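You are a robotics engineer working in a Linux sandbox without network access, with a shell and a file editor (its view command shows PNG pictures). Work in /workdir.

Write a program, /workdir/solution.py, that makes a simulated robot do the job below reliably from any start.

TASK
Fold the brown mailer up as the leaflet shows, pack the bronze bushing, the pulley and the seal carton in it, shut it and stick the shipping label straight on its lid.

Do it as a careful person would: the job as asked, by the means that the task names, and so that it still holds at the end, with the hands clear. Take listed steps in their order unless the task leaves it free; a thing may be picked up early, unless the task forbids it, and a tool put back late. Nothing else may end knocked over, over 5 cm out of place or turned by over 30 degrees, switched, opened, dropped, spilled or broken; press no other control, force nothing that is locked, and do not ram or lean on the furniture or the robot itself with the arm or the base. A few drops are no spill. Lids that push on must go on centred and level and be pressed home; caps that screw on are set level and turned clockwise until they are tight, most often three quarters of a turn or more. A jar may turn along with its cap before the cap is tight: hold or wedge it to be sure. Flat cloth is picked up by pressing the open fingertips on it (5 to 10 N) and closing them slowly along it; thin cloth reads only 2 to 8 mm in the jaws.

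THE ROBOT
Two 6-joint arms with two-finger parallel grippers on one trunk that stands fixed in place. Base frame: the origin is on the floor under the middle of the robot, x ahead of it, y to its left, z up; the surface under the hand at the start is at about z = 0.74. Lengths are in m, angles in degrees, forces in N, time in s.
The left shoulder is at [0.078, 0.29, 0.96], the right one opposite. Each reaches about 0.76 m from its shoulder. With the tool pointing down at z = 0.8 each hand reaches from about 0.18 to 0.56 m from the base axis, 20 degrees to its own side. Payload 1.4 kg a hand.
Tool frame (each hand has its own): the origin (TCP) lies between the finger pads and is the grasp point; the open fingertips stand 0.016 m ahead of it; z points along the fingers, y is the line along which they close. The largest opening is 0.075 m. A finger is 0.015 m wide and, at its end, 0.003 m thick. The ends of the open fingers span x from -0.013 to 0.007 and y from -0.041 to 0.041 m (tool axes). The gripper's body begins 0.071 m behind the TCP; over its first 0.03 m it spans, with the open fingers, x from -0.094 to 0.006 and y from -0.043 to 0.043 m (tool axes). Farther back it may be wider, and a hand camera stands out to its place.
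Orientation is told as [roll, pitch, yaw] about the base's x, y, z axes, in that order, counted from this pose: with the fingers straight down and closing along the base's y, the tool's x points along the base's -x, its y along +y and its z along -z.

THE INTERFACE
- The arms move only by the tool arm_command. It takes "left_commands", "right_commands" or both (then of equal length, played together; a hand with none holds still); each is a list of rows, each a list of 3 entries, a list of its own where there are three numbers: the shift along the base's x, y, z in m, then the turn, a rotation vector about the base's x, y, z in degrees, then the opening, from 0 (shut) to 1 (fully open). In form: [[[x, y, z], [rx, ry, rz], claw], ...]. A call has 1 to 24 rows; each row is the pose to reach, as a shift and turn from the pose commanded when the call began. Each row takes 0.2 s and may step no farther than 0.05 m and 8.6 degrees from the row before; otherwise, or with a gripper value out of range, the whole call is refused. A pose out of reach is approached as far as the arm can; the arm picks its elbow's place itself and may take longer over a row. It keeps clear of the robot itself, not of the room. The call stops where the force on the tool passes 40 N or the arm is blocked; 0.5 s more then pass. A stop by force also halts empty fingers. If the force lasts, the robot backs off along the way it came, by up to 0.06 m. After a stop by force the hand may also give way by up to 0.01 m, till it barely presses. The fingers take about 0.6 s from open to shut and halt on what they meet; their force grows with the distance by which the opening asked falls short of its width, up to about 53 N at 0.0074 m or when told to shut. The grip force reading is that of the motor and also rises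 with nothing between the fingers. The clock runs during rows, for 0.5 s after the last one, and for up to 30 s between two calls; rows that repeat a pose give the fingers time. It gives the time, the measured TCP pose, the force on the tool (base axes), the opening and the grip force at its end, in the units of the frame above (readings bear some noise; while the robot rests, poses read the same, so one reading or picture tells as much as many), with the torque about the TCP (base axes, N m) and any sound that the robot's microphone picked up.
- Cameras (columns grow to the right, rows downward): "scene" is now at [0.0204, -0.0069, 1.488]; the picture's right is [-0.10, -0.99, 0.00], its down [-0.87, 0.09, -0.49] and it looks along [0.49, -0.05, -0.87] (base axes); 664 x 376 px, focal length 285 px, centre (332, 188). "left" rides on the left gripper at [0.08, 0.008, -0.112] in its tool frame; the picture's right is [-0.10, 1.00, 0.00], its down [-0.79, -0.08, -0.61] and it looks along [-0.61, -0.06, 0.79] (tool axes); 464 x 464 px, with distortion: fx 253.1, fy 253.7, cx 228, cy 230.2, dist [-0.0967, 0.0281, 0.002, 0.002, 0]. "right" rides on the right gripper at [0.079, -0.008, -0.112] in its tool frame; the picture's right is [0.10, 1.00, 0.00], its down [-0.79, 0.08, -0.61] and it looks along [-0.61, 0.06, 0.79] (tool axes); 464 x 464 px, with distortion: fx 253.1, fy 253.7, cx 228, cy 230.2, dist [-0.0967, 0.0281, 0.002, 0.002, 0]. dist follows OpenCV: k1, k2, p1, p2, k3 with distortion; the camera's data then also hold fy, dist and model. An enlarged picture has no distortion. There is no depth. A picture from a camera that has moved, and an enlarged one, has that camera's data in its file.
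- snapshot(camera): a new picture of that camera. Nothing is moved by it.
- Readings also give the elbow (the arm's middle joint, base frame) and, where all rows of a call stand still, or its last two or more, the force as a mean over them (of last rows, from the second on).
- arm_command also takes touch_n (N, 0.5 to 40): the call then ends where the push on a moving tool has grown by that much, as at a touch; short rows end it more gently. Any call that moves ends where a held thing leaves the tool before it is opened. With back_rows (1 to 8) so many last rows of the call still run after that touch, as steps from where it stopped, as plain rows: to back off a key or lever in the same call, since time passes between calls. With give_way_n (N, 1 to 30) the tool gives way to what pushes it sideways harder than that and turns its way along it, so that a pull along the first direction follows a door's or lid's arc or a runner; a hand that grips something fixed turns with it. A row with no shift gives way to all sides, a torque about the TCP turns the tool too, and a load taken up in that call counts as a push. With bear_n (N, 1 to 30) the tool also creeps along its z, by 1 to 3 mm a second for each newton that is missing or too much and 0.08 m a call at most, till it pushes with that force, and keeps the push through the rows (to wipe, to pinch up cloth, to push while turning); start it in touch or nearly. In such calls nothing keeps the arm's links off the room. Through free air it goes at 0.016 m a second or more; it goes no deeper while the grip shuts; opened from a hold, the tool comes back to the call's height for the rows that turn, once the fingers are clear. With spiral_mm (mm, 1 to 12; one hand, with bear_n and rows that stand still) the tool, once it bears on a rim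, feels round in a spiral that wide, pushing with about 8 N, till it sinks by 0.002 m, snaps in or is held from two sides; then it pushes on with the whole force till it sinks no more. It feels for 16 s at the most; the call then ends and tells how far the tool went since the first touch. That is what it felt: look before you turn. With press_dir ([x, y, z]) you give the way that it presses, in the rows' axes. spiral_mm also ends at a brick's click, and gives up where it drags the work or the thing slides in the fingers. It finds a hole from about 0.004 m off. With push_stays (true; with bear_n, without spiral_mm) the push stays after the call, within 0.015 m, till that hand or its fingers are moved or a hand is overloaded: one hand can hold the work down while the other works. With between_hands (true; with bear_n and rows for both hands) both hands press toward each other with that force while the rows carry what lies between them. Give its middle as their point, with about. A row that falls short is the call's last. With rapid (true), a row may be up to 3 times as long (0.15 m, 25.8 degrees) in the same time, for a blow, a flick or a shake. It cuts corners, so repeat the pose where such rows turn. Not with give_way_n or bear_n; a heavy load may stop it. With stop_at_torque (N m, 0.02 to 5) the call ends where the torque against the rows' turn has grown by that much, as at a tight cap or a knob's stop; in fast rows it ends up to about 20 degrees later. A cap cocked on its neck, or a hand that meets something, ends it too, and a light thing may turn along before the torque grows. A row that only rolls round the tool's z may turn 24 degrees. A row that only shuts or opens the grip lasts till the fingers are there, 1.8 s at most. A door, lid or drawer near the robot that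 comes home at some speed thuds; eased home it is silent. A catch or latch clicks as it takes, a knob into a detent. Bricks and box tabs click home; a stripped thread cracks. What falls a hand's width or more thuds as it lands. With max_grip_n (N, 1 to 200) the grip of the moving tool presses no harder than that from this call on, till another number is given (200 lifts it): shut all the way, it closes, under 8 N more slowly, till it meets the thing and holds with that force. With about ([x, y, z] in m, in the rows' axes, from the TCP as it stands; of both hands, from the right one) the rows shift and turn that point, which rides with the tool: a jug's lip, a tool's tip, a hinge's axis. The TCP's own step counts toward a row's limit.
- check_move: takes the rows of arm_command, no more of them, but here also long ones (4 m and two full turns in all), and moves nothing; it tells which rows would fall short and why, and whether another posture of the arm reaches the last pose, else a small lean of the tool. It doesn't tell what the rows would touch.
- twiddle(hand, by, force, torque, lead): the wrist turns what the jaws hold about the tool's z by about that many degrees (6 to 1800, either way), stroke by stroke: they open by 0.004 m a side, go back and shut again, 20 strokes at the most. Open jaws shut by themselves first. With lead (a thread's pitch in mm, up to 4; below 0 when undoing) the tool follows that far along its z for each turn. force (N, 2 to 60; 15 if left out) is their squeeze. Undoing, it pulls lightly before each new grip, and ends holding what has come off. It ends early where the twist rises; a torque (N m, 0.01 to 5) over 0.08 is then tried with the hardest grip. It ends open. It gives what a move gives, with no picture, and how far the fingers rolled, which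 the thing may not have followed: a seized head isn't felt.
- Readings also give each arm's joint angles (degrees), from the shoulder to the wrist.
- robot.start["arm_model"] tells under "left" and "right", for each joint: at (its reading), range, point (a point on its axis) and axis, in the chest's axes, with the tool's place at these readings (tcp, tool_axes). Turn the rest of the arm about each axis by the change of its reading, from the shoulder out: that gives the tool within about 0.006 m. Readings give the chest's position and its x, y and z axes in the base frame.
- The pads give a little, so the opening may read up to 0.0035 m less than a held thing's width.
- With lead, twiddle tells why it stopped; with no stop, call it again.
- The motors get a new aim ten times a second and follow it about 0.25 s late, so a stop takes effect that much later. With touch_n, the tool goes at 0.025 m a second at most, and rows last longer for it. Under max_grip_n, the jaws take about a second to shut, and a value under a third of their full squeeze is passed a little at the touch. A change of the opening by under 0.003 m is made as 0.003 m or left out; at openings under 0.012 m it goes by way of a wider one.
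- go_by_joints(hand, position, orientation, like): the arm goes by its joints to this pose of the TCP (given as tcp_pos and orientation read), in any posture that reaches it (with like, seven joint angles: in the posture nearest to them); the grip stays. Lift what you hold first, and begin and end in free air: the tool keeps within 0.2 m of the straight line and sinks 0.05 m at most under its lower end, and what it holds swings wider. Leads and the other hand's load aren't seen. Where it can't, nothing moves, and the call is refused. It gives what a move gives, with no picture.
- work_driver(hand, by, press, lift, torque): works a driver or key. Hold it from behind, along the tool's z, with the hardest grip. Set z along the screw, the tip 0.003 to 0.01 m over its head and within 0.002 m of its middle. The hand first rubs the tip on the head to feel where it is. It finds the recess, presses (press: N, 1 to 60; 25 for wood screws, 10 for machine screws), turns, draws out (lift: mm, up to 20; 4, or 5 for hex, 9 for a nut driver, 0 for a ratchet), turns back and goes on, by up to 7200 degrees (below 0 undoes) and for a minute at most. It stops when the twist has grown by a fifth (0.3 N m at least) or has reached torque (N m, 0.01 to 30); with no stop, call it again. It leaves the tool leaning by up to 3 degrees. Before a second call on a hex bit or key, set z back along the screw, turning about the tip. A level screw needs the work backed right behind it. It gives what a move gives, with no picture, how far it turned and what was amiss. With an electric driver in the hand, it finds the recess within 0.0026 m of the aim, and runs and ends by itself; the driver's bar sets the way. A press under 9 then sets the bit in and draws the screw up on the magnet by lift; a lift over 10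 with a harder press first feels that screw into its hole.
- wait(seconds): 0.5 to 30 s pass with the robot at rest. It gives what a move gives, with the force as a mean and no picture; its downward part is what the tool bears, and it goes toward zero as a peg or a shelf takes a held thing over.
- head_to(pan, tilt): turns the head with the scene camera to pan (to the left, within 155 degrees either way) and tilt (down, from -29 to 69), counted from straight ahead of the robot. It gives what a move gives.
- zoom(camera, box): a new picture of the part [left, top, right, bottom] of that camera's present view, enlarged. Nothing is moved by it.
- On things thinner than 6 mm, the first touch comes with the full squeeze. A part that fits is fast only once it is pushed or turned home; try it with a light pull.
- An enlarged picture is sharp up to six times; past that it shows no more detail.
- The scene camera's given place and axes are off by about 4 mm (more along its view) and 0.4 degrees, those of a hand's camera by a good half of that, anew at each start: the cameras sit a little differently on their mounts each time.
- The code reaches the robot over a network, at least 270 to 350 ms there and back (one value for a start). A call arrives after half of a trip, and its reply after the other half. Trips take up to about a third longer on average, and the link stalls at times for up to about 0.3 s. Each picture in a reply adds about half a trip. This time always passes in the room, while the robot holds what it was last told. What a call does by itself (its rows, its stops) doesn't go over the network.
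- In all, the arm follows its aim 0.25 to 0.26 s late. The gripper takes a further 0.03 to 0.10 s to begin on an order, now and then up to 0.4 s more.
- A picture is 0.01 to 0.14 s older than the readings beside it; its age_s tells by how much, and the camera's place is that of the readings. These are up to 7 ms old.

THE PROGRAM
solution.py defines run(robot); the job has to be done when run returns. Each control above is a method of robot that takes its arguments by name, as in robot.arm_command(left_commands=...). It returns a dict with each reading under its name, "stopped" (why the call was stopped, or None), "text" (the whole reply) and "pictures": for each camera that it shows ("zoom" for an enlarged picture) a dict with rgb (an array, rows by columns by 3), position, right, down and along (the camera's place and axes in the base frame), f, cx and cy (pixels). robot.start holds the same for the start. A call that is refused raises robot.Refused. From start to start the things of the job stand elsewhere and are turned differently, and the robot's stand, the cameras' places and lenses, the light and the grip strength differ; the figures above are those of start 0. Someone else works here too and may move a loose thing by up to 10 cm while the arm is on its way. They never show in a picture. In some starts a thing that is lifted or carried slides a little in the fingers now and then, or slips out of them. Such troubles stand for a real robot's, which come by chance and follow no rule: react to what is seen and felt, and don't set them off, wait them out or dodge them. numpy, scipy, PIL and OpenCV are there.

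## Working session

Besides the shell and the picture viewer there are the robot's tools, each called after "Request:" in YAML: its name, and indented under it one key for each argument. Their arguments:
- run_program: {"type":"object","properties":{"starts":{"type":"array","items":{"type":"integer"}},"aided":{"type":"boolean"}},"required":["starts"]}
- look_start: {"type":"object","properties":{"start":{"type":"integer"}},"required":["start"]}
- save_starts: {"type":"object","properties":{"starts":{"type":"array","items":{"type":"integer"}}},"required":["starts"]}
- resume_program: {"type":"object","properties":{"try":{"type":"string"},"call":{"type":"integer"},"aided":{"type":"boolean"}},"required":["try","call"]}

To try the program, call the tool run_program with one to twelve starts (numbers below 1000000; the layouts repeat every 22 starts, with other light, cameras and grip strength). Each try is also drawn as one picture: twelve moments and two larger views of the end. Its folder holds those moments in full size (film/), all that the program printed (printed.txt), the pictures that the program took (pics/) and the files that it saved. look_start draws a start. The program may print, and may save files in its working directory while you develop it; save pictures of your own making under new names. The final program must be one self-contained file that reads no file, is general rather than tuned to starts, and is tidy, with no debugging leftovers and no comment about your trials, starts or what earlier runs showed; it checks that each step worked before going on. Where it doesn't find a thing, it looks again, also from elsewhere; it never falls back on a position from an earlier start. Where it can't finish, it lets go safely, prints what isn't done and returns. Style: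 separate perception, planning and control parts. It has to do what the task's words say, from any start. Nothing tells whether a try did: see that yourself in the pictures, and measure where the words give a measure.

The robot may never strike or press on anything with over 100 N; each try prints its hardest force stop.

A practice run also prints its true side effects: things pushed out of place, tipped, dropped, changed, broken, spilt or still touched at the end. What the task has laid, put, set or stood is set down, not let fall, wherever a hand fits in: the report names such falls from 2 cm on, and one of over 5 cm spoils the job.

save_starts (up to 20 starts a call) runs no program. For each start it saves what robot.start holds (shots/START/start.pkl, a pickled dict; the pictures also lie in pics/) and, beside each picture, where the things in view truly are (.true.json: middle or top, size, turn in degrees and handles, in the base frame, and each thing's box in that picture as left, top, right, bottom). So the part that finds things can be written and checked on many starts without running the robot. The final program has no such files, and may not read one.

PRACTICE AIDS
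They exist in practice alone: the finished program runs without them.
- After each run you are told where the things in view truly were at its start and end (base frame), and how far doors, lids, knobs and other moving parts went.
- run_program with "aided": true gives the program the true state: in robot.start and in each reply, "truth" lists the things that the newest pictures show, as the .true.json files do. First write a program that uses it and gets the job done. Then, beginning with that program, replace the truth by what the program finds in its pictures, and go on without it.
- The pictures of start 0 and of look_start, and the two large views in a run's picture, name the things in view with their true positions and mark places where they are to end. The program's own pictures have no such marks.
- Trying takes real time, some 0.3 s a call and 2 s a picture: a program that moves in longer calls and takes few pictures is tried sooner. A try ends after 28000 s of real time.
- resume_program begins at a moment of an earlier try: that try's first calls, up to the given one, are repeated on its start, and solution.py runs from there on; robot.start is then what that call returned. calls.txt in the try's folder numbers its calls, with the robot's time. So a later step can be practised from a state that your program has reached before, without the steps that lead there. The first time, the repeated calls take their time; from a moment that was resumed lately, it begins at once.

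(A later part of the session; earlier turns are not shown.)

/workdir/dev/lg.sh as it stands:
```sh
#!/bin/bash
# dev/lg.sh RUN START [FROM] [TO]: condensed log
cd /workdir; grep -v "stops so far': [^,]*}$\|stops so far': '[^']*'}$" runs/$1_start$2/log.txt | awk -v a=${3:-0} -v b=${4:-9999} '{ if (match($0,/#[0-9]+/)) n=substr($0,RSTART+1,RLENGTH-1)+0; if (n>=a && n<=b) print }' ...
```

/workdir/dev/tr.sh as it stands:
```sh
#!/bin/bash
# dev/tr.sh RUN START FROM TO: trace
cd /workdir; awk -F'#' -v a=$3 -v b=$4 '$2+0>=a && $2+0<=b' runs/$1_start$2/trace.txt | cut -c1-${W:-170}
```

```bash
cd /workdir && cat src/60_plans.py; sed -n 1,140p src/64_folds.py
```

```text
# ======================================================================================
# Planning: where the work is done
# ======================================================================================


def rest_aim(hand):
    """Out of the scene camera's way."""
    side = CHAINS[hand].side
    return Aim(np.array([0.26, 0.50 * side, 0.96]), turn(UP, 20 * side) @ DOWN, 0.0)


def ready_aim(hand, width=0.0):
    return Aim(np.array([0.30, 0.32 * CHAINS[hand].side, 0.95]), DOWN, width)


def leaning(toward, lean, camera_side):
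    """Axes of a tool whose wrist leans from the vertical toward a level direction."""
    level = unit([toward[0], toward[1], 0])
    return turn(np.cross(UP, level), lean) @ tool_axes(-UP, unit([camera_side[0], camera_side[1], 0]))


def room_to_body(balls):
    """How far balls keep from the plate on which the arms stand."""
    return np.maximum(balls[..., 0] - 0.18, balls[..., 2] - 0.895) - balls[..., 3]


def free_sweep(arm, start, end, other_balls, table):
    """Whether an arm keeps off the robot and off whatever may stand on the table between two postures."""
    for joints in np.linspace(start, end, 8):
        balls = arm.chain.balls(joints, 0.0)
        floor = TABLE_Z + np.where(balls[:, 1] < -0.04, 0.11, 0.05)
        if ((balls[:, 2] - balls[:, 3] < floor).any() or balls[:, 0].max() > table.back - 0.06
                or gap_between(balls, other_balls) < 0.05 or room_to_body(balls[:-12]).min() < 0.015):
            return False
    return True


def calibration_aims(arm, other_arm, mailer, table, count):
    """Poses from which a hand's camera sees the flat blank, with the joints set as differently as may be."""
    random, options = np.random.default_rng(0), []
    other_balls = other_arm.chain.balls(other_arm.joints, other_arm.width)
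    for _ in range(600):
        axes = leaning(random.normal(size=2), random.uniform(0, 55), random.normal(size=2))
        gaze = axes @ [-0.61, 0, 0.79]
        tip = mailer.at(0, 25, 0) - random.uniform(0.22, 0.36) * gaze + axes @ (FINGERTIP - HAND_CAMERA)
        joints = arm.joints_for(tip, axes) if gaze[2] < -0.6 and tip[2] > TABLE_Z + 0.06 else None
        if joints is not None and arm.chain.margin(joints) > 8 and free_sweep(arm, arm.joints, joints, other_balls, table):
            options.append((joints, Aim(tip, axes)))
    visited, aims = [arm.joints], []
    while options and len(aims) < count:
        novelty = [min(np.linalg.norm((joints - seen) * [1, 1, 1, 1, 1.5, 0.5]) for seen in visited) for joints, _ in options]
        joints, aim = options.pop(int(np.argmax(novelty)))
        if free_sweep(arm, visited[-1], joints, other_balls, table):
            visited.append(joints)
            aims.append(aim)
    return aims


class Stand(NamedTuple):
    """Where the mailer stands: the middle of its bottom, and its yaw."""
    x: float
    y: float
    yaw: float

    def at(self, points):
        """The places of points given in the mailer's frame."""
        return np.array(points) @ turn(UP, self.yaw).T + [self.x, self.y, TABLE_Z]

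    def holds(self, mailer, shift, degrees):
        return np.hypot(*(mailer.origin[:2] - self[:2])) < shift and abs(wrap(mailer.yaw - self.yaw)) < degrees

    @staticmethod
    def of(mailer):
        return Stand(*mailer.origin[:2], mailer.yaw)


def room_for_blank(stand, belief):
    """How far the flat blank would keep from the label feeder and from what stands at the back."""
    rim, label = stand.at(RIM_POINT[::3]), belief.things[LABEL]
    beside = np.abs((rim - label.at(FEEDER_MIDDLE)) @ turn(UP, label.yaw))[:, :2] - 0.06
    return min(np.where(beside.max(1) > 0, np.linalg.norm(np.maximum(beside, 0), axis=1), beside.max(1)).min(),
               belief.table.back - rim[:, 0].max() + 0.01)


def stand_for_walls(belief):
    """Turned so that one hand gets under the lid from the side while the other holds the bottom."""
    x = min(max(0.39, belief.table.front + 0.075), belief.table.back - 0.285)
    stands = [Stand(x, y, -60) for y in np.arange(0.05, 0.16, 0.01)]
    return max(stands, key=lambda stand: min(room_for_blank(stand, belief), 0.03))


def stand_for_sides(belief):
    """Square to the robot, with room for the right hand between the mailer and the feeder."""
    return Stand(max(0.40, belief.table.front + 0.045), 0.135, -90)


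def stand_for_lid(belief):
    """Within the reach of both hands from above."""
    return Stand(max(0.395, belief.table.front + 0.055), 0.03, -90)


TURNING_POINT = np.array([0.0, 0.035, 0.0])  # the middle of the flat blank's outline


def stands_along(corners, step=15.0):
    """Stands on the way through corners (x, y of the turning point, yaw), at most a step of yaw or 2 mm a degree apart."""
    poses = [corners[0]]
    for a, b in zip(corners, corners[1:]):
        count = int(np.ceil(max(abs(b[2] - a[2]), np.hypot(*(b - a)[:2]) / (2 * MM)) / step - 1e-6))
        poses += list(np.linspace(a, b, count + 1)[1:])
    return [Stand(*(pose[:2] - turn(UP, pose[2])[:2] @ TURNING_POINT), pose[2]) for pose in poses]


def drag_route(belief, goal):
    """The corners of a way along which the flat blank can be dragged and turned to a stand."""
    mailer = belief.mailer()
    start, end = Stand.of(mailer).at(TURNING_POINT)[:2], goal.at(TURNING_POINT)[:2]
    need = min(room_for_blank(Stand.of(mailer), belief), room_for_blank(goal, belief), 0.025) - 0.003
    swing, routes = wrap(goal.yaw - mailer.yaw), []
    for yaw in (mailer.yaw + swing, mailer.yaw + swing - 360 * np.sign(swing)):
        first, last = np.r_[start, mailer.yaw], np.r_[end, yaw]
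        routes.append([first, last])
        for pivot in [(end[0] + x, y) for x in (-0.04, -0.02, 0.0, 0.04) for y in np.arange(0.0, 0.24, 0.03)]:
            before, after = np.r_[pivot, mailer.yaw], np.r_[pivot, yaw]
            routes += [[first, before, last], [first, after, last], [first, before, after, last]]

    def cost(route):
        stands = stands_along(route)
        room = min(room_for_blank(stand, belief) for stand in stands)
        return len(stands) + 2 * len(route) + 2000 * max(need - room, 0)

    return min(routes, key=cost)


def work_zone(belief, route):
    """Places on the table that the mailer or the fingers will pass over."""
    blank = np.vstack([RIM_POINT[::3], 0.6 * RIM_POINT[::6]])
    walls, sides = stand_for_walls(belief), stand_for_sides(belief)
    return np.vstack([stand.at(blank) for stand in stands_along(route)] + [
        sides.at(blank[blank[:, 1] < 0.12]),
        walls.at([(-0.13, y, 0) for y in (0.1, 0.16, 0.22, 0.27)]),
        sides.at([(-0.27, y, 0) for y in (-0.04, 0.0, 0.04)]),
    ])


def room_from(zone, place):
    return np.linalg.norm((zone - place)[:, :2], axis=1).min()


def parking_places(belief, zone, name):
    """Bare places outside the work zone where a part can wait, the best first."""
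    others = np.array([sighting.place for key, sighting in belief.things.items() if key != name])

    def cost(place):
        reach = np.hypot(*(place - CHAINS["left"].base)[:2])
        return (max(0.065 - room_from(zone, place), 0) * 30 + max(0.08 - room_from(others, place), 0) * 40
                + max(abs(reach - 0.41) - 0.07, 0) * 6 - min(room_from(zone, place), 0.12))

    table = belief.table
    places = [np.array([x, y, TABLE_Z]) for x in np.arange(table.front + 0.05, table.back - 0.07, 0.015) for y in np.arange(0.25, 0.6, 0.015)]
    return sorted(filter(table.is_bare, places), key=cost)


def drag_paths(aims, shift, swing, force):
    """Aims with which two fingertips pressed on the card turn it about their middle and shift it."""
    middle = np.mean([aim.tip for aim in aims.values()], axis=0)
    shares = np.linspace(0, 1, max(3, int(abs(swing) / 10) + 2))
    paths = {}
    for hand, aim in aims.items():
        tips = np.array([middle + share * shift + turn(UP, share * swing) @ (aim.tip - middle) for share in shares])
        drags = np.gradient(tips, axis=0)
        drags = 0.55 * force * drags / np.maximum(np.linalg.norm(drags, axis=1), 2 * MM)[:, None]
        paths[hand] = [
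            Aim(tip, turn(UP, share * swing) @ aim.axes, 0.0, drag - force * UP)
            for share, tip, drag in zip(shares, tips, drags)
        ]
    return paths


def drag_grips(pivot, shift, swing):
    """Where and how the two fingertips are set on the flat blank for a drag."""
    across = turn(UP, -swing / 2) @ [0, 0.1, 0]
    aims = {"left": Aim(pivot + across, DOWN), "right": Aim(pivot - across, DOWN)}
    for hand, path in drag_paths(aims, shift, swing, 0.0).items():
        to_base = CHAINS[hand].base - np.array([aim.tip for aim in path])
        lean = np.interp(np.linalg.norm(to_base, axis=1).max(), [0.40, 0.62], [12, 42])
        aims[hand] = Aim(aims[hand].tip, turn(UP, -swing / 2) @ leaning(to_base.mean(0), lean, to_base.mean(0)), 0.0)
    return aims


# ======================================================================================
# Planning: the folds
#
# Card springs back about half way, so every crease is bent nearly flat onto itself.
# Places on the card are given in mm of the flat blank.
# ======================================================================================

SIGN = {"left": -1, "right": 1, "front": -1, "back": 1}


def far_spots(side):
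    """Where the bottom may be held down while the other hand works at one side."""
    return [(-SIGN[side] * x, y) for x in (60, 40, 20) for y in (-15, 15)]


def touch_on(mailer, panel, spot, folds, force=0.0, shapes=None):
    """A touch on a panel's outer face when the mailer has some other folds; shapes are what to keep off."""
    shape = mailer.folded(folds)
    mailers = [shape] if shapes is None else [mailer.folded(other_folds) for other_folds in shapes]
    return Touch(shape.on_panel(panel, *spot, -1.4), mailers, shape.face(panel), force)


def coming_to(touch, far=0.07):
    """Touches that bring the tool along its length to a first one."""
    return [touch._replace(back=far * share, force=0.0) for share in (1, 0.65, 0.35, 0.15, 0)]


class Pinch(NamedTuple):
    """One finger stands on a crease, the other takes the flat flap's edge and lifts it as the tool tilts."""
    hinge: np.ndarray
    outward: np.ndarray
    length: float
    axes: np.ndarray
    tilt: float

    def aim(self, tilt, width, shift=NO_PUSH, push=NO_PUSH):
        rotation = turn(np.cross(self.outward, UP), tilt)
        return Aim(self.hinge + shift + rotation @ self.outward * width / 2, rotation @ self.axes, width, push)

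    def hovering(self):
        return drawn_back(self.aim(0, JAW_SPAN, -0.007 * self.outward), 0.045)

    def leaving(self):
        return self.aim(25, self.length, 0.06 * UP)._replace(width=None)


PINCH_FORCE = 22.0
PINCHES = {  # spots on the crease, the way to the flap's edge, the flap's length
    "tuck flap": ([(-30, 214.2), (0, 214.2), (30, 214.2)], (0, 1), 57.6),
    "front wall": ([(-40, -51.7), (40, -51.7)], (0, -1), 62.9),
    "left inner wall": ([(-163, -28), (-163, 28)], (-1, 0), 62.6),
    "right inner wall": ([(163, -28), (163, 28)], (1, 0), 62.6),
}


def plan_pinch(planner, mailer, crease):
    """The hand and the pinch with which a flat flap is best bent up."""
    spots, outward, length = PINCHES[crease]
    outward = mailer.way(*outward, 0)
    along, options = np.cross(outward, UP), []
    for tilt, hand in itertools.product((36, 44, 52), HANDS):
        ways = list(itertools.product(spots, (-1, 1), range(-30, 46, 10)))
        pinches = [Pinch(mailer.at(*spot, 2.8), outward, length * MM, leaning(side * along, lean, side * along), tilt) for spot, side, lean in ways]
        cost, number = planner.choose(
            hand, [[pinch.hovering()] + [pinch.aim(a, pinch.length + 4 * MM, 4 * MM * UP, -PINCH_FORCE * UP) for a in (-3, 20, tilt)] for pinch in pinches],
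            [[mailer.folded({crease: a})] for a in (0, 0, 17, tilt - 3)], planner.idle(other(hand)),
            np.array([(way[2] / 30) ** 2 + 2000 * max(planner.belief.table.front + 0.015 - pinch.hinge[0], 0) for way, pinch in zip(ways, pinches)]),
        )
        options.append((cost + (52 - tilt) / 6, hand, pinches[number]))
    return best_option(options)


def best_option(options):
    """The hand and the plan of the cheapest of some options."""
    cost, hand, plan = min(options, key=lambda option: option[0])
    require_room(hand, cost)
    return hand, plan


def back_wall_touches(mailer):
    """Entry, lift, swing and over-bending: the finger goes under the tuck flap and the lid to the wall."""
    start, lid, tuck = (mailer.angles[crease] for crease in ("back wall", "lid", "tuck flap"))
    brushed = {"left lid wing": 25, "left back ear": 25}

    def arc(angle):
        shape = {"back wall": max(angle, start), "lid": min(lid, 90 - angle), **(brushed if angle < 120 and start < 25 else {})}
        return touch_on(mailer, "back wall", (-72, 106), {"back wall": angle}, 0.025 * angle + 0.2, [shape])

    entry, lift = coming_to(arc(min(start - 14, 50))), []
    if start < 25:
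        entry = coming_to(Touch(mailer.at(-90, 262, 6), [mailer]), 0.05)[::4]
        lift = [Touch(mailer.at(-64, 260, 6), [mailer])] + [
            touch_on(mailer, "tuck flap", (-60, 252), {"back wall": a, "lid": 0.45 * a, "tuck flap": tuck + a, **brushed}, 0.3) for a in (10, 20, 30)
        ] + [touch_on(mailer, "lid", (-70, 165), {"back wall": 42, "lid": 12, **brushed}, 0.7)]
    return [entry, lift, [arc(a) for a in (55, 70, 90, 110, 130)], [arc(a) for a in (140, 150, 158)]]


def front_wall_touches(mailer):
    """Entry, lift, swing and over-bending of the front wall."""
    start = mailer.angles["front wall"]

    def arc(angle):
        ears = {side + " front ear": np.interp(angle, [134, 160], [0, -75]) for side in HANDS}
        shape = {"front wall": max(np.interp(angle, [30, 75, 180], [50, 75, 180]), start), **ears}
        return touch_on(mailer, "front wall", (10, -103), {"front wall": angle}, 0.026 * angle + 0.2, [shape])

    entry, lift = coming_to(arc(min(start - 14, 50))), []
    if start < 40:
        edge = -BOTTOM_Y - 63 * cos(start)
        entry = coming_to(Touch(mailer.at(10, edge - 12, 7), [mailer]), 0.05)[::4]
        lift = [Touch(mailer.at(10, edge + 10, 8), [mailer.folded({"front wall": 40})], mailer.way(0, 1, 0), 0.5), arc(30), arc(45)]
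    return [entry, lift, [arc(a) for a in (60, 75, 90, 110, 130)], [arc(a) for a in (140, 150, 158)]]


def fold_reached(mailer, crease, tip):
    """The angle at which fingertips on its outer face hold a wall."""
    panel = PANELS[crease]
    rotation, shift = mailer.frames[panel.parent]
    arm = (tip - shift) @ rotation - panel.pivot
    out = arm @ np.cross(UP, panel.axis)
    return (np.arctan2(arm[2], out) / DEG + 90) % 360 - 90 + 7 * MM / np.hypot(arm[2], out) / DEG


def nudge_touches(mailer, end, x, height, goal):
    """Entry and push that set the front or the back wall at an angle; friction then holds it there."""
    wall = end + " wall"
    start = mailer.angles[wall]
    way = np.sign(goal - start)

    def touch(angle, force=0.0):
        shape = mailer.folded({wall: angle})
        place = shape.on_panel(wall, x, SIGN[end] * (BOTTOM_Y + height), -1.4 * way)
        return Touch(place, [shape if way * (angle - start) > 0 else mailer], way * shape.face(wall), force)

    return [coming_to(touch(start - 14 * way), 0.05), [touch(start), touch((start + goal) / 2), touch(goal, 1.0)]]


def ear_touches(mailer, side, end):
```

```bash
cd /workdir && W=200 dev/lg.sh 107 19 60 161 | head -60; W=200 dev/tr.sh 107 19 88 150
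```

```text
#69 look p26 1s (489,120,126) d(0,2,1)  
#69 > setting the bronze bushing aside
  carry take lean 0 put tilt 0 z [0.0, 0.0, -1.0] x [1.0, -0.0, 0.0]
#89 look p30 1s (489,120,126) d(0,2,1)  
#89 > dragging the blank
#101 look p34 1s (466,133,154) d(-1,2,1)  
#101 > dragging the blank
#113 look p38 1s (455,139,169) d(-0,3,0)  
#113 > dragging the blank
#125 look p42 2s (445,143,-178) d(-0,2,1)  
#125 > dragging the blank
#147 look p49 1s (417,140,-160) d(-1,2,0)  
#147 > dragging the blank
#161 look p54 1s (396,115,-131) d(-1,3,1)  
FAILED dragging the blank did not come right
calls 161 real 340 s
#90 l [37 -56 60] lag[-1 -3 3] F[3 3 0] w0  
#91 r [-36 129 63] lag[1 -1 0] F[-0 0 2] w0  
#93 l [36 -55 7] lag[-1 -4 4] F[-1 1 2] w0 | r [-37 130 10] lag[1 -1 1] F[0 0 2] w0  
#94 l [35 -57 6] lag[1 -1 -3] F[0 -0 12] w0 | r [-35 126 7] lag[-1 2 -4] F[0 -0 12] w0  
#95 l [31 -54 5] lag[4 -5 -2] F[-6 -1 7] w0 | r [-38 126 5] lag[2 2 -2] F[8 2 10] w0 (468,133,153) 
#98 l [82 -3 74] lag[-0 1 1] F[-1 0 -0] w0 | r [-68 116 74] lag[-2 1 1] F[-0 0 -2] w0 (466,133,154) 
#99 l [347 -236 219] lag[1 1 1] F[0 -1 -1] w0  
#100 r [-96 662 219] lag[1 -0 1] F[-3 1 1] w0  
#102 l [-9 -63 61] lag[-1 -2 2] F[4 2 1] w0  
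#103 r [12 134 63] lag[-1 1 0] F[-0 0 0] w0  
#105 l [-9 -63 8] lag[-1 -1 3] F[-0 -1 2] w0 | r [12 136 8] lag[-1 -2 2] F[-1 0 1] w0  
#106 l [-12 -63 5] lag[1 -1 -2] F[1 -1 11] w0 | r [11 134 6] lag[-1 0 -3] F[0 2 12] w0  
#107 l [-18 -61 7] lag[7 -4 -4] F[-6 1 8] w0 | r [12 132 5] lag[-1 2 -2] F[9 -0 11] w0 (455,139,169) 
#110 l [57 -43 76] lag[1 1 0] F[-1 -1 -1] w0 | r [-24 133 74] lag[-1 1 1] F[1 -0 -1] w0  
#111 l [257 -317 219] lag[1 1 1] F[0 -1 -1] w0  
#112 r [72 666 219] lag[1 0 1] F[-3 2 1] w0  
#114 l [-29 -58 61] lag[-2 -2 2] F[2 -0 1] w0  
#115 r [30 130 62] lag[-0 0 1] F[-0 -0 1] w0  
#117 l [-29 -58 9] lag[-1 -2 2] F[-0 -0 0] w0 | r [33 134 8] lag[-2 -3 3] F[-0 0 1] w0  
#118 l [-31 -58 5] lag[1 -2 -2] F[0 -1 13] w0 | r [31 130 6] lag[-0 -0 -3] F[1 1 15] w0  
#119 l [-40 -55 6] lag[9 -5 -3] F[-6 3 7] w0 | r [33 126 5] lag[-2 4 -2] F[7 -3 12] w0 (445,143,-178) 
#122 l [31 -56 76] lag[2 1 1] F[0 0 -1] w0 | r [6 136 73] lag[-2 2 2] F[-1 -0 -1] w0  
#123 l [169 -364 219] lag[-0 2 1] F[0 -0 -1] w0  
#124 r [215 637 219] lag[0 -1 1] F[-2 2 1] w0  
#126 l [-0 -62 61] lag[-4 -3 2] F[-0 1 2] w0  
#127 r [7 135 60] lag[-2 0 3] F[4 3 0] w0  
#129 l [-0 -62 9] lag[-4 -3 2] F[0 -0 2] w0 | r [7 134 8] lag[-2 1 3] F[-0 0 2] w0  
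#130 l [-2 -62 4] lag[-3 -3 -2] F[1 1 11] w0 | r [5 134 5] lag[0 1 -3] F[-0 -1 14] w0  
#131 l [-6 -60 5] lag[1 -4 -3] F[-5 3 8] w0 | r [4 133 7] lag[1 2 -4] F[-5 1 8] w0 (427,149,-177) 
#133 l [2 -64 5] lag[2 -5 -2] F[-4 3 9] w0 | r [10 130 7] lag[3 2 -4] F[-6 1 7] w0 (421,152,-177) 
#135 l [2 -61 74] lag[2 -3 1] F[-1 -0 -1] w0 | r [12 131 75] lag[1 -2 2] F[0 0 -1] w0 (419,151,-178) 
#136 l [-55 -46 61] lag[-3 -1 2] F[4 -1 1] w0  
#137 r [57 117 60] lag[1 -1 3] F[-3 -3 -1] w0  
#139 l [-56 -46 8] lag[-3 -1 3] F[0 0 1] w0 | r [56 118 8] lag[0 -2 2] F[-1 -0 1] w0  
#140 l [-57 -46 5] lag[-2 -1 -2] F[2 0 12] w0 | r [54 116 6] lag[3 1 -4] F[-0 1 12] w0  
#141 l [-63 -36 6] lag[4 -10 -3] F[-5 4 7] w0 | r [60 109 4] lag[-4 9 -1] F[6 -7 11] w0 (417,140,-160) 
#144 l [12 -47 74] lag[1 -0 2] F[0 -0 -1] w0 | r [10 140 73] lag[-0 2 1] F[-0 0 -2] w0  
#145 l [23 -391 218] lag[0 1 1] F[-0 -1 -2] w0  
#146 r [369 549 220] lag[0 -1 0] F[-2 3 2] w0  
#148 l [-78 -25 62] lag[-2 -0 1] F[3 -3 1] w0  
#149 r [83 93 61] lag[-4 2 2] F[-0 -1 2] w0  
```

```bash
cd /workdir && awk '/#89 look/,/#125 look/' runs/107_start19/log.txt | cut -c1-200; sed -n 1,200p src/62_strokes.py
```

```text
#89 look p30 1s (489,120,126) d(0,2,1)  
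#89 > dragging the blank
  #92 glance p31 1s (489,120,126) d(-0,2,1)  
  #97 glance p33 3s (468,133,153) d(0,3,1)  
#101 look p34 1s (466,133,154) d(-1,2,1)  
#101 > dragging the blank
  #104 glance p35 1s (466,133,154) d(-0,2,1)  
  #109 glance p37 2s (455,139,169) d(0,3,0)  
#113 look p38 1s (455,139,169) d(-0,3,0)  
#113 > dragging the blank
  #116 glance p39 1s (455,139,169) d(-0,3,0)  
  #121 glance p41 4s (445,143,-178) d(0,2,1)  
#125 look p42 2s (445,143,-178) d(-0,2,1)  


# ======================================================================================
# Planning: attitudes and ways of the hands
# ======================================================================================


class Touch(NamedTuple):
    """A waypoint of a stroke of the shut fingertips, which leaves the tool's attitude to the planner."""
    place: np.ndarray
    mailers: list  # the shapes that the mailer may have by then
    toward: np.ndarray = NO_PUSH  # the way in which the fingertips face the card
    force: float = 0.0
    back: float = 0.0  # how far the tool is drawn back along its length
    attitudes: np.ndarray = None  # the only tool axes allowed


def sample_attitudes(count=110, steepest=72):
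    """Tool axes spread evenly over all leans and rolls."""
    leans = np.degrees(np.arccos(np.linspace(1, cos(steepest), count)))
    return np.array([
        leaning((cos(137.5 * n), sin(137.5 * n)), lean, (cos(roll), sin(roll)))
        for n, lean in enumerate(leans) for roll in range(0, 360, 18)
    ])


ATTITUDES = sample_attitudes()
NEARBY_TURNS = Rotation.from_rotvec(np.random.default_rng(0).normal(0, 5 * DEG, (200, 3))).as_matrix()


def tips_for(touch, axes):
    """The fingertips' middle when their leading corner is at a touch's place."""
    lead = np.tanh(3 * touch.toward @ axes)
    corner = np.stack([1.5 + 5.5 * lead[..., 0], 3 * lead[..., 1], np.full(lead.shape[:-1], touch.back / MM)], -1) * MM
    return touch.place - (axes @ corner[..., None])[..., 0]


def shortfall(room, scale):
    """A cost that grows with the room that is missing, at the worst place and at all of them."""
    missing = (np.minimum(room, 0) / scale) ** 2
    return 0.7 * missing.max(-1) + 0.3 * missing.sum(-1)


def padded(balls):
    """Balls of an arm, grown by their share of the gap that the two arms keep."""
    return np.concatenate([balls[..., :3], balls[..., 3:] + np.minimum(1.4 * balls[..., 3:], 0.02)], -1)


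def strain(chain, joints, push):
    """The cost of a push: the soft joints have to be commanded far beyond their posture."""
    bend = chain.push_torques(joints, push) / SERVO_STIFFNESS
    commanded = chain.balls(joints + bend, 0.0)[:-12]
    return ((np.linalg.norm(bend) / (15 * DEG)) ** 2 + shortfall(room_to_body(commanded), 2.5 * MM)
            + (max(4 - chain.margin(joints + bend), 0) / 1.5) ** 2)


def clear_of(aim):
    """Where a hand waits before it takes an aim, and after it."""
    return raised(drawn_back(aim, 0.05), 0.02)._replace(push=NO_PUSH)


def require_room(hand, cost, limit=150):
    if cost > limit:
        raise Failure(f"the {hand} hand has no room for its work")


class Planner:
    """Finds attitudes and ways that keep an arm within its reach and off everything that it is not to touch."""

    def __init__(self, arms, belief):
        self.arms, self.belief = arms, belief
        self.target = None  # the thing that a hand is to come close to

    def obstacles(self):
        """Balls that fill what stands on the table."""
        balls = [np.zeros(4)]
        for name, sighting in self.belief.things.items():
            if name == LABEL:
                rows = (0.025, 0.05, 0.085) if name == self.target else (-0.02, 0.01, 0.05, 0.085)
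                balls += [np.r_[sighting.at((x, y, -0.023)), 0.022 if name == self.target else 0.03] for x in (-0.04, 0, 0.04) for y in rows]
            elif name != self.target and is_inside(self.belief.mailer(), sighting):
                balls += [np.r_[point, 0.0] for point in sighting.at(SHAPES[name] * [0.65, 0.65, 0] + 8 * MM * UP)]
            elif name != self.target:
                balls.append(np.r_[sighting.place, 0.025])
        return np.array(balls)

    def idle(self, hand):
        """The balls of an arm at rest."""
        return self.swept(hand, [rest_aim(hand)])

    def costs(self, hand, tips, axes, width, mailers, others=None, caution=1.0, leeway=0.0):
        """How bad poses are (under 1: good, over 20: unfit), and their joint readings.

        Caution multiplies the room that the hand keeps behind its fingertips; leeway is more room all round, for each pose.
        """
        arm = self.arms[hand]
        others = self.arms[other(hand)].balls() if others is None else others
        joints = arm.postures(tips, axes)
        margins = arm.chain.margin(joints)
        costs, fit = np.full(len(tips), np.inf), margins > 3
        if not fit.any():
            return costs, joints
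        shape = hand_balls(width)
        spare, leeway = caution * np.clip(0.12 * (-shape[:, 2] - 4 * MM), 0, 8 * MM), np.broadcast_to(leeway, len(tips))[:, None]
        costs[fit] = (np.maximum(14 - margins[fit], 0) / 4) ** 2 + 0.5 * (1 + axes[fit, 2, 2])
        balls, links = carried(shape, tips[fit], axes[fit]), arm.chain.link_balls(joints[fit])
        numbers = np.flatnonzero(fit)

        def add(cost):
            """Add to the costs, and drop the poses that have become hopeless."""
            nonlocal numbers, balls, links
            costs[numbers] += cost
            keep = costs[numbers] < 40 + 2 * costs[numbers].min()
            costs[numbers[~keep]] += 1000
            numbers, balls, links = numbers[keep], balls[keep], links[keep]

        def forward():
            return np.concatenate([balls, links[:, :5]], 1)

        def large():
            return np.concatenate([balls[:, shape[:, 3] > 5 * MM], links], 1)

        add(shortfall(balls[..., 2] - balls[..., 3] - 2 * spare / caution - leeway[numbers] - TABLE_Z, 3 * MM) + shortfall(room_to_body(forward()), 4 * MM)
            + shortfall(self.belief.table.back - 0.01 - large()[..., 0] - large()[..., 3], 5 * MM)
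            + shortfall(np.linalg.norm(links[:, 5:, :3] - balls[:, -1:, :3], axis=2) - 0.085, 5 * MM))
        rods = [ends @ np.swapaxes(axes[numbers], 1, 2) + tips[numbers, None] for ends in hand_rods(width)]
        add(np.max([shortfall(-m.pierced(*rods), 1.5 * MM) for m in mailers], 0))
        spares = np.r_[spare, [caution * 8 * MM] * 5] + leeway[numbers]
        add(np.max([shortfall(m.distance(forward()[..., :3]) - forward()[..., 3] - spares, 3 * MM) for m in mailers], 0))
        add(shortfall(gaps(padded(large()), padded(others[others[:, 3] > 5 * MM])), 5 * MM))
        add(shortfall(gaps(forward(), self.obstacles()) - np.maximum(leeway[numbers], 12 * MM), 3 * MM))
        return costs, joints

    def choose(self, hand, sequences, shapes, others=None, penalties=0.0):
        """The cost and the number of the best of some sequences of aims, at whose stages the mailer has given shapes."""
        worst = np.zeros(len(sequences))
        for aims, mailers in zip(zip(*sequences), shapes):
            tips, axes, widths, _ = map(np.array, zip(*aims))
            costs, joints = self.costs(hand, tips, axes, widths.max(), mailers, others)
            costs += [strain(CHAINS[hand], q, aim.push) if aim.push.any() and cost < 100 else 0 for aim, q, cost in zip(aims, joints, costs)]
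            worst = np.maximum(worst, costs)
        return (worst + penalties).min(), int((worst + penalties).argmin())

    def stroke(self, hand, phases, others=None):
        """The aims of the best way through the touches, phase by phase."""
        total, postures, history = np.zeros(1), None, []
        for touch in sum(phases, []):
            axes = ATTITUDES if touch.attitudes is None else touch.attitudes
            tips = tips_for(touch, axes)
            costs, joints = self.costs(hand, tips, axes, 0.0, touch.mailers, others)
            best = np.argsort(costs)[:min(500, (costs < 1000).sum())]
            if len(best) == 0:
                raise Failure(f"the {hand} hand finds no way to {np.round(touch.place, 3)}")
            steps = np.zeros((1, len(best))) if postures is None else cdist(postures, joints[best]) / DEG
            steps = (steps / 22) ** 2 + (np.maximum(steps - 28, 0) / 4) ** 2
            ways = total[:, None] + steps
            total, postures = ways.min(0) + costs[best], joints[best]
            history.append((axes[best], ways.argmin(0), costs[best], tips[best], touch))
        aims, worst, index = [], 0.0, total.argmin()
        for axes, before, costs, tips, touch in history[::-1]:
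            aims.append(Aim(tips[index], axes[index], 0.0, touch.force * touch.toward))
            worst, index = max(worst, costs[index]), before[index]
        require_room(hand, worst)
        return [[aims.pop() for _ in phase] for phase in phases]

    def swept(self, hand, aims):
        """The larger balls that an arm fills on its way through aims."""
        arm = self.arms[hand]
        balls = np.vstack([arm.balls(arm.postures(aim.tip, aim.axes), aim.width) for aim in aims])
        return balls[balls[:, 3] > 5 * MM]

    def hold(self, hand, places, force, mailers, others):
        """The best way to hold the card down at one of some places while the other arm works."""
        chain, options = CHAINS[hand], []

        def rate(place, axes, count):
            tips = tips_for(Touch(place, None, -UP), axes)
            costs, joints = self.costs(hand, tips, axes, 0.0, mailers, others, 1.8)
            best = np.argsort(costs)[:min(count, (costs < 1000).sum())]
            costs = costs[best] + self.costs(hand, tips[best] - 0.05 * axes[best, :, 2] + 0.02 * UP, axes[best], 0.0, mailers[:1], None, 1.8)[0]
            for cost, index in zip(costs, best):
                options.append((cost + strain(chain, joints[index], -force * UP), place, Aim(tips[index], axes[index], 0.0)))
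            options.sort(key=lambda option: option[0])

        for place in places:
            rate(place, ATTITUDES[ATTITUDES[:, 2, 2] < -cos(52)], 30)
        for _, place, aim in options[:4]:
            rate(place, NEARBY_TURNS @ aim.axes, 10)
        require_room(hand, options[0][0] if options else np.inf, 600)
        return options[0][2]

    def route(self, hand, aim):
        """Aims between which the arm can swing joint by joint from where it is to another aim."""
        arm, mailers = self.arms[hand], [self.belief.mailer(), self.belief.mailer(self.belief.seen)]
        here, width = arm.aim(), max(aim.width or 0.0, arm.width)
        start, goal = arm.row.wanted, arm.joints_for(aim.tip, aim.axes)
        if goal is None:
            raise Failure(f"the {hand} hand cannot reach {np.round(aim.tip, 3)}")

        def rate(joints):
```

```bash
cd /workdir && for s in 6 16 10; do echo == $s; a=$(grep -m1 "> dragging" runs/107_start$s/log.txt | sed 's/#\([0-9]*\).*/\1/'); b=$(grep -m1 "== folding the front" runs/107_start$s/log.txt | sed 's/#\([0-9]*\).*/\1/'); W=175 dev/tr.sh 107 $s $a $b | grep "|" | grep -v " [0-9]\] lag\[[-0-9 ]*\] F\[-*[0-2] -*[0-2] -*[0-4]\]"; done; grep -n "def trace" -A32 dev/wrap.py | head -60
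```

```text
== 6
#117 l [74 97 7] lag[2 2 -4] F[-0 1 14] w0 | r [-75 -29 7] lag[-2 -1 -5] F[-1 1 14] w0 (545,22,80) 
#118 l [83 92 7] lag[-7 7 -4] F[-6 5 9] w0 | r [-69 -32 10] lag[-7 2 -7] F[5 -3 7] w0 (528,10,48) 
#120 l [75 87 7] lag[-1 10 -4] F[0 5 10] w0 | r [-101 5 10] lag[-4 4 -7] F[5 -5 8] w0 (504,4,37) 
#122 l [87 92 7] lag[-7 7 -4] F[-7 1 10] w0 | r [-99 23 9] lag[-7 1 -6] F[-3 -5 11] w0 (500,11,34) 
#124 l [86 90 74] lag[-0 2 3] F[-0 -0 -2] w0 | r [-101 22 78] lag[1 2 1] F[0 0 -1] w0  
#129 l [9 137 6] lag[-2 -2 -3] F[-2 2 15] w0 | r [-5 -64 7] lag[0 -1 -4] F[-5 2 13] w0  
#130 l [5 131 6] lag[1 4 -3] F[-7 -2 11] w0 | r [1 -60 9] lag[-5 -5 -6] F[5 1 8] w0 (492,9,15) 
#133 l [11 117 6] lag[-1 10 -4] F[-4 3 9] w0 | r [-67 -53 9] lag[-11 0 -6] F[6 -4 10] w0 (468,-1,4) 
#136 l [23 131 75] lag[-3 -0 1] F[1 1 -2] w0 | r [-105 -8 78] lag[-2 1 0] F[1 0 -1] w0  
#141 l [-45 125 6] lag[-1 -2 -4] F[0 0 13] w0 | r [50 -54 6] lag[-2 1 -4] F[-1 -1 12] w0  
#142 l [-47 120 5] lag[-0 4 -2] F[-6 -6 11] w0 | r [45 -46 9] lag[2 -7 -6] F[5 2 7] w0 (438,17,-26) 
#145 l [-29 130 73] lag[-2 2 2] F[1 0 -2] w0 | r [-45 -56 80] lag[-1 -1 -1] F[1 -0 -1] w0 (437,17,-26) 
#153 l [-74 102 6] lag[-0 -0 -3] F[-1 -1 13] w0 | r [75 -30 7] lag[-0 -2 -4] F[0 -1 12] w0  
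#154 l [-73 92 5] lag[-2 10 -3] F[-3 -9 12] w0 | r [58 -20 9] lag[16 -12 -6] F[1 7 6] w0 (426,29,-37) 
#157 l [-61 91 5] lag[-8 14 -3] F[-6 -4 12] w0 | r [33 -55 9] lag[7 -8 -6] F[3 5 6] w0 (412,25,-46) 
#171 l [-79 88 6] lag[-4 4 -3] F[1 -2 12] w0 | r [82 -22 6] lag[0 0 -4] F[-1 -0 14] w0  
#172 l [-77 91 5] lag[-5 1 -3] F[0 -5 11] w0 | r [82 -14 8] lag[-0 -7 -5] F[3 5 8] w0 (401,43,-54) 
#174 l [-78 91 6] lag[-6 0 -3] F[5 1 12] w0 | r [73 -25 8] lag[-4 -13 -6] F[4 5 7] w0 (397,44,-55) 
#176 l [-79 90 5] lag[-5 1 -3] F[3 0 12] w0 | r [63 -36 8] lag[-5 -14 -6] F[3 6 7] w0 (393,45,-57) 
#178 l [-76 91 75] lag[-5 -1 0] F[-0 2 -1] w0 | r [57 -40 77] lag[-1 -1 2] F[0 1 -1] w0  
== 16
#122 l [-91 -0 4] lag[-2 -1 -1] F[1 1 12] w0 | r [92 69 3] lag[1 2 -1] F[-1 -1 13] w0  
#123 l [-93 3 6] lag[-1 -4 -4] F[2 6 10] w0 | r [89 68 4] lag[5 3 -1] F[3 -4 9] w0 (412,32,-106) 
#125 l [-89 -15 7] lag[1 -6 -4] F[-1 5 8] w0 | r [81 74 4] lag[5 3 -1] F[4 -5 9] w0 (407,32,-100) 
#127 l [-87 -19 77] lag[1 -2 -1] F[0 2 -2] w0 | r [81 74 72] lag[1 1 2] F[0 0 -2] w0 (406,32,-99) 
#132 l [-94 65 4] lag[-2 -2 -1] F[0 -0 10] w0 | r [96 10 5] lag[-0 -2 -2] F[-1 0 12] w0  
#133 l [-95 69 5] lag[-1 -5 -3] F[4 4 9] w0 | r [93 14 5] lag[3 -7 -2] F[1 -7 9] w0 (400,57,-69) 
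#135 l [-100 41 6] lag[-3 -4 -3] F[2 6 8] w0 | r [93 21 5] lag[3 -7 -2] F[0 -6 8] w0 (394,52,-62) 
#137 l [-100 37 76] lag[-0 -3 -1] F[0 0 -2] w0 | r [92 24 71] lag[1 -2 4] F[-0 1 -2] w0 (393,52,-62) 
== 10
#100 l [-88 76 5] lag[-3 1 -2] F[1 1 12] w0 | r [89 -6 5] lag[2 -0 -2] F[0 0 12] w0  
#101 l [-88 82 6] lag[-3 -6 -3] F[2 6 10] w0 | r [86 -7 8] lag[4 0 -5] F[-1 4 8] w0 (413,61,-63) 
#103 l [-90 58 6] lag[-3 -8 -3] F[0 5 9] w0 | r [90 -24 7] lag[3 1 -4] F[-1 4 9] w0 (397,51,-60) 
#105 l [-89 59 77] lag[0 -3 -0] F[1 -0 -1] w0 | r [90 -24 77] lag[0 -2 -0] F[-0 0 -1] w0 (395,51,-59) 
```

```bash
cd /workdir && for s in 12 3; do a=$(grep -m1 "> dragging" runs/107_start$s/log.txt | sed 's/#\([0-9]*\).*/\1/'); W=175 dev/tr.sh 107 $s $a $((a+14)); done; sed -n 1,75p src/10_base.py | tail -50; grep -n "PANELS" -B3 -A40 src/10_base.py | sed -n 1,90p
```

```text
#118 l [5 -63 59] lag[-1 -1 4] F[4 -0 0] w0  
#119 r [-2 140 60] lag[-2 -5 3] F[-1 -3 -0] w0  
#121 l [7 -63 9] lag[-3 -2 19] F[1 -0 1] w0 | r [-6 131 20] lag[2 4 8] F[0 1 2] w0  
#122 l [30 -74 65] lag[-9 -0 17] F[-0 1 -1] w0 (359,-35,145) 
#123 r [-6 130 20] lag[2 4 8] F[-0 0 2] w0  
#124 r [-6 130 20] lag[2 4 8] F[-0 1 3] w0  
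#125 l [400 -379 203] lag[-9 -1 17] F[-1 1 -3] w0  
#128 r [-179 444 212] lag[-3 -5 8] F[1 0 -1] w0  
#115 l [-95 53 60] lag[-2 6 2] F[1 -2 -0] w0  
#116 r [99 10 62] lag[-2 0 1] F[-1 -1 2] w0  
#118 l [-96 58 10] lag[-1 1 0] F[0 1 2] w0 | r [99 11 9] lag[-2 -0 2] F[0 0 3] w0  
#119 l [-95 58 4] lag[-2 1 -1] F[-0 -0 7] w0 | r [94 13 7] lag[3 -3 -5] F[1 -1 6] w0  
#120 l [-109 33 68] lag[4 15 9] F[0 -1 -1] w0 (338,-1,-105) 
#121 r [95 12 8] lag[-1 0 -1] F[-0 2 -0] w0 (337,-2,-105) 
#122 r [98 11 57] lag[-3 1 -0] F[0 0 -2] w0  
#123 l [-464 -217 208] lag[1 17 12] F[0 0 -2] w0  
#126 r [503 60 218] lag[-1 3 2] F[-1 -1 -2] w0  

class Failure(Exception):
    """A step of the job could not be done."""


def sin(degrees):
    return np.sin(degrees * DEG)


def cos(degrees):
    return np.cos(degrees * DEG)


def wrap(degrees):
    return (degrees + 180) % 360 - 180


def unit(vector):
    vector = np.array(vector, float)
    return vector / np.linalg.norm(vector)


def exp_rot(rotation_vector):
    return cv2.Rodrigues(np.array(rotation_vector, float))[0]


def log_rot(matrix):
    return Rotation.from_matrix(matrix).as_rotvec()


def turn(axis, degrees):
    return exp_rot(unit(axis) * degrees * DEG)


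def tool_axes(along, camera_side):
    """Axes of a tool whose fingers point along one direction, its camera toward another."""
    z = unit(along)
    x = unit(np.array(camera_side, float) - z * (z @ camera_side))
    return np.column_stack([x, np.cross(z, x), z])


def other(hand):
    return "right" if hand == "left" else "left"


# ======================================================================================
# The mailer: flat panels joined by creases
#
# Its own frame lies under the middle of the bottom: X to the right, Y toward the lid.
# ======================================================================================
133-    return panels
134-
135-
136:PANELS = make_panels()
137:NAMES = list(PANELS)
138-CREASES = NAMES[1:]
139-
140-
141-def lineage(name):
142-    """The creases that move a panel."""
143:    return [] if name == "bottom" else lineage(PANELS[name].parent) + [name]
144-
145-
146-MOVED_BY = np.array([[crease in lineage(name) for crease in CREASES] for name in NAMES], float)
147-
148-
149-def sample_cut_edges(step=4 * MM):
150-    """Points on the cut edges of the flat blank: panel numbers, places, outward normals."""
151-    samples = []
152:    for number, (name, panel) in enumerate(PANELS.items()):
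153:        joined = [p for n, p in PANELS.items() if p.parent == name or n == panel.parent]
154-        for polygon, sign in [(panel.outline, 1)] + [(slot, -1) for slot in panel.slots]:
155-            normals = sign * outward_normals(polygon)
156-            for a, b, normal in zip(polygon, np.roll(polygon, -1, 0), normals):
157-                count = int(np.linalg.norm(b - a) / step)
158-                for point in a + np.outer((np.arange(count) + 0.5) / max(count, 1), b - a):
159-                    if sign < 0 or all(p.depth_inside(point + normal * MM) < -0.3 * MM for p in joined):
160-                        samples.append((number, np.r_[point, CARD / 2], np.r_[normal, 0]))
161-    return [np.array(column) for column in zip(*samples)]
162-
163-
164-EDGE_PANEL, EDGE_POINT, EDGE_NORMAL = sample_cut_edges()
165-
166-
167-class Mailer:
168-    """The mailer at one place with given fold angles."""
169-
170-    def __init__(self, placement, angles):
171-        self.placement, self.origin = np.array(placement), np.array(placement[:3], float)
172-        self.yaw = wrap(placement[5] / DEG)
173-        self.axes = turn(UP, self.yaw)
174-        self.angles = dict(zip(CREASES, np.array(angles) / DEG))
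175-        frames = {"bottom": (self.axes @ exp_rot([*placement[3:5], 0]), self.origin)}
176-        for name, angle in zip(CREASES, angles):
177:            panel = PANELS[name]
178-            rotation, shift = frames[panel.parent]
179-            fold = exp_rot(panel.axis * angle)
180-            frames[name] = (rotation @ fold, rotation @ (panel.pivot - fold @ panel.pivot) + shift)
181-        self.frames = frames
182-        self.rotations = np.array([frames[name][0] for name in NAMES])
183-        self.shifts = np.array([frames[name][1] for name in NAMES])
184-
185-    def folded(self, angles):
186-        """The same mailer with some creases at other angles."""
187-        return Mailer(self.placement, [angles.get(name, self.angles[name]) * DEG for name in CREASES])
188-
189-    def moved(self, place, yaw):
190-        """The same mailer elsewhere."""
191-        return Mailer([*place, *self.placement[2:5], yaw * DEG], [self.angles[name] * DEG for name in CREASES])
192-
193-    def at(self, x, y, z):
194-        """A place given in mm in the mailer's frame."""
195-        return self.origin + self.axes @ [x * MM, y * MM, z * MM]
196-
197-    def way(self, x, y, z):
198-        """A direction given in the mailer's frame."""
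199-        return self.axes @ np.array([x, y, z], float)
200-
201-    def tool(self, wrist_side, camera_side):
202-        """Axes of a tool whose wrist and camera lie in these directions from its fingertips."""
203-        return tool_axes(-self.way(*wrist_side), self.way(*camera_side))
204-
205-    def on_panel(self, name, x, y, z=0.0):
206-        """Where a place of the flat blank (in mm, z from the card's middle) is now."""
207-        rotation, shift = self.frames[name]
208-        return rotation @ [x * MM, y * MM, z * MM + CARD / 2] + shift
209-
210-    def face(self, name):
211-        """The normal of a panel's inner face, which is the way it goes when folded."""
212-        return self.frames[name][0][:, 2]
213-
214-    def distance(self, points, names=NAMES):
215-        """How far points are from the card."""
216-        nearest = np.full(points.shape[:-1], np.inf)
217-        for name in names:
--
219-            local = (points - shift) @ rotation
220-            height = np.abs(local[..., 2] - CARD / 2) - CARD / 2
221-            near = height < np.minimum(nearest, 0.06)
222:            beside = np.maximum(-PANELS[name].depth_inside(local[near][:, :2]), 0)
```

```bash
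cd /workdir && W=220 dev/lg.sh 107 6 560 700; W=200 dev/tr.sh 107 6 575 612; sed -n 232,302p src/64_folds.py
```

```text
  #566 EXTRA {'heard': 'click'}
#577 look p106 3s (402,126,-89) d(4,1,0) lbe=90 lfe=90 lI=97 lO=90 lT=82 
#577 == folding the tuck flap and the wings (1486 s)
#577 > the tuck flap
  #577 > shifting the mailer
  #589 look p108 2s (392,29,-90) d(4,0,0)  
  cost right 1218 plan_wall_hold<hold_front_wall
!! Trouble with the tuck flap: the right hand has no room for its work
#596 look p109 2s (392,29,-90) d(4,1,-0)  
#596 > the tuck flap
  cost right 1103 plan_wall_hold<hold_front_wall
!! Trouble with the tuck flap: the right hand has no room for its work
#603 look p110 2s (392,29,-90) d(4,1,-0)  
#603 > the tuck flap
  cost right 1103 plan_wall_hold<hold_front_wall
!! Trouble with the tuck flap: the right hand has no room for its work
#610 look p111 2s (392,29,-90) d(4,1,-0)  
FAILED the tuck flap did not come right
calls 610 real 1533 s
#578 l [-42 -55 89] lag[2 4 1] F[0 0 1] w40  
#580 l [-40 -56 55] lag[-0 4 -0] F[-1 0 1] w40  
#581 l [-39 -54 39] lag[-1 2 1] F[0 -1 1] w40  
#582 l [-39 -53 38] lag[-0 1 2] F[-0 0 1] w40  
#583 l [-40 -53 38] lag[0 1 2] F[-0 0 2] w4  
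#584 l [-40 -52 39] lag[0 1 1] F[-3 -1 0] w3 (392,29,-90) 
#585 l [-40 -53 39] lag[0 0 0] F[-0 0 2] w3  
#586 l [-41 -53 38] lag[1 1 1] F[0 1 1] w40  
#587 l [-39 -52 100] lag[-1 -1 -1] F[-0 -0 -1] w40  
#588 l [-469 -136 220] lag[-1 2 -0] F[2 -3 -2] w0  
#590 l [-471 -137 220] lag[-0 2 -0] F[2 -1 -2] w0  
#593 r [530 -139 217] lag[-1 2 3] F[2 -1 -2] w0  
#597 l [-469 -137 219] lag[-1 0 1] F[3 -2 -1] w0  
#600 r [530 -137 218] lag[-1 2 2] F[0 -1 -2] w0  
#604 l [-469 -136 220] lag[-1 0 0] F[2 -0 -0] w0  
#607 r [531 -136 220] lag[-2 1 0] F[1 -1 -2] w0  
    return aims


def wall_grip(mailer, x, camera, lean, push=NO_PUSH):
    """Open jaws astride the front wall."""
    return Aim(mailer.at(x, -BOTTOM_Y, 40), mailer.tool((sin(lean), 0, cos(lean)), (camera, 0, 0)), 0.04, push)


def plan_shift(planner, mailer, stand):
    """The hand and the aims that take the mailer to a stand by its front wall."""
    swing, start = wrap(stand.yaw - mailer.yaw), mailer.folded({"front wall": 90})
    stages = [start.moved(mailer.origin[:2] + share * (stand[:2] - mailer.origin[:2]), mailer.yaw + share * swing)
              for share in np.linspace(0, 1, int(abs(swing) / 10) + 2)]
    sequences = [[wall_grip(stage, *way) for stage in stages] for way in itertools.product((-40, -25, 25, 40), (-1, 1), (-35, -20, 0, 20, 35))]
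    options = []
    for hand in HANDS:
        cost, number = planner.choose(hand, sequences, [[stage] for stage in stages], planner.idle(other(hand)))
        options.append((cost, hand, sequences[number]))
    return best_option(options)


def plan_wall_hold(planner, mailer, hand, others):
    """A grip on the front wall that keeps the box still while the other hand works at the lid."""
    force = 10.0 if mailer.at(0, -BOTTOM_Y, 0)[0] > planner.belief.table.front else 2.0
    grips = [wall_grip(mailer, SIGN[hand] * x, camera, SIGN[hand] * lean, -force * UP)
             for x, camera, lean in itertools.product((28, 45), (-1, 1), (0, 12, 24, 36))]
    cost, number = planner.choose(hand, [[grip._replace(width=0.03), clear_of(grip)] for grip in grips], [[mailer]] * 2, others)
    require_room(hand, cost, 600)
    return grips[number]


def twisting(flap, stages, pushes, spot, slant, camera):
    """Aims for jaws on a flap's edge: coming, turning it through stages, letting go."""
    aims = []
    for stage, push in zip(stages, pushes):
        rotation = stage.frames[flap][0]
        out, across = rotation @ [sin(slant), cos(slant), 0], rotation @ [cos(slant), -sin(slant), 0]
        aims.append(Aim(stage.on_panel(flap, *spot), tool_axes(-out, camera * across), 0.006, push))
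    first = aims[0]._replace(width=0.03)
    return [drawn_back(first, 0.04), first, *aims[1:]]


def plan_tuck(planner, mailer, hand, others, top=138):
    """The twist that over-bends the tuck flap against the lid."""
    tuck, lid = mailer.angles["tuck flap"], mailer.angles["lid"]
    stages = [mailer.folded({"tuck flap": tuck + share * (top - tuck), "lid": lid + min(1, 1.3 * share) * (-72 - lid)})
              for share in np.linspace(0, 1, 9)]
    pushes = [-stage.face("lid") * 0.5 * min(number, 5) for number, stage in enumerate(stages)] + [NO_PUSH]
    stages.append(mailer.folded({"tuck flap": 71, "lid": lid - 3}))
    sequences = [twisting("tuck flap", stages, pushes, (SIGN[hand] * x, 247.8), SIGN[hand] * slant, camera)
                 for x, slant, camera in itertools.product((-15, 0, 20), (30, 38, 45, 52, 60), (-1, 1))]
    cost, number = planner.choose(hand, sequences, [[stage] for stage in stages[:1] + stages], others)
    require_room(hand, cost)
    return sequences[number]


def plan_wing(planner, mailer, side, others, top=82):
    """The twist that gives a wing its first fold; a finger that pushed on the flat wing would bend the lid instead."""
    wing, lid, options = side + " lid wing", mailer.angles["lid"], []
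    for lean in np.arange(min(lid, -12), -3, 7):
        stages = [mailer.folded({wing: angle, "lid": lean}) for angle in (*np.linspace(mailer.angles[wing], top, 7), 41)]
        sequences = []
        for slant, camera in itertools.product((40, 50, 60, 70, 80), (-1, 1)):
            spot = SIGN[side] * (130 - 17 * sin(slant)), 188 - 17 * cos(slant)
            aims = twisting(wing, stages, [NO_PUSH] * len(stages), spot, SIGN[side] * slant, camera)
            to_wing = mailer.on_panel(wing, *spot) - aims[1].tip
            sequences.append([aim._replace(tip=aim.tip + to_wing) for aim in aims[:2]] + aims[2:])
        cost, number = planner.choose(side, sequences, [[mailer]] * 2 + [[stage] for stage in stages[1:]], others)
        options.append((cost + ((lean - lid) / 8) ** 2, side, sequences[number]))
    return best_option(options)[1]
```

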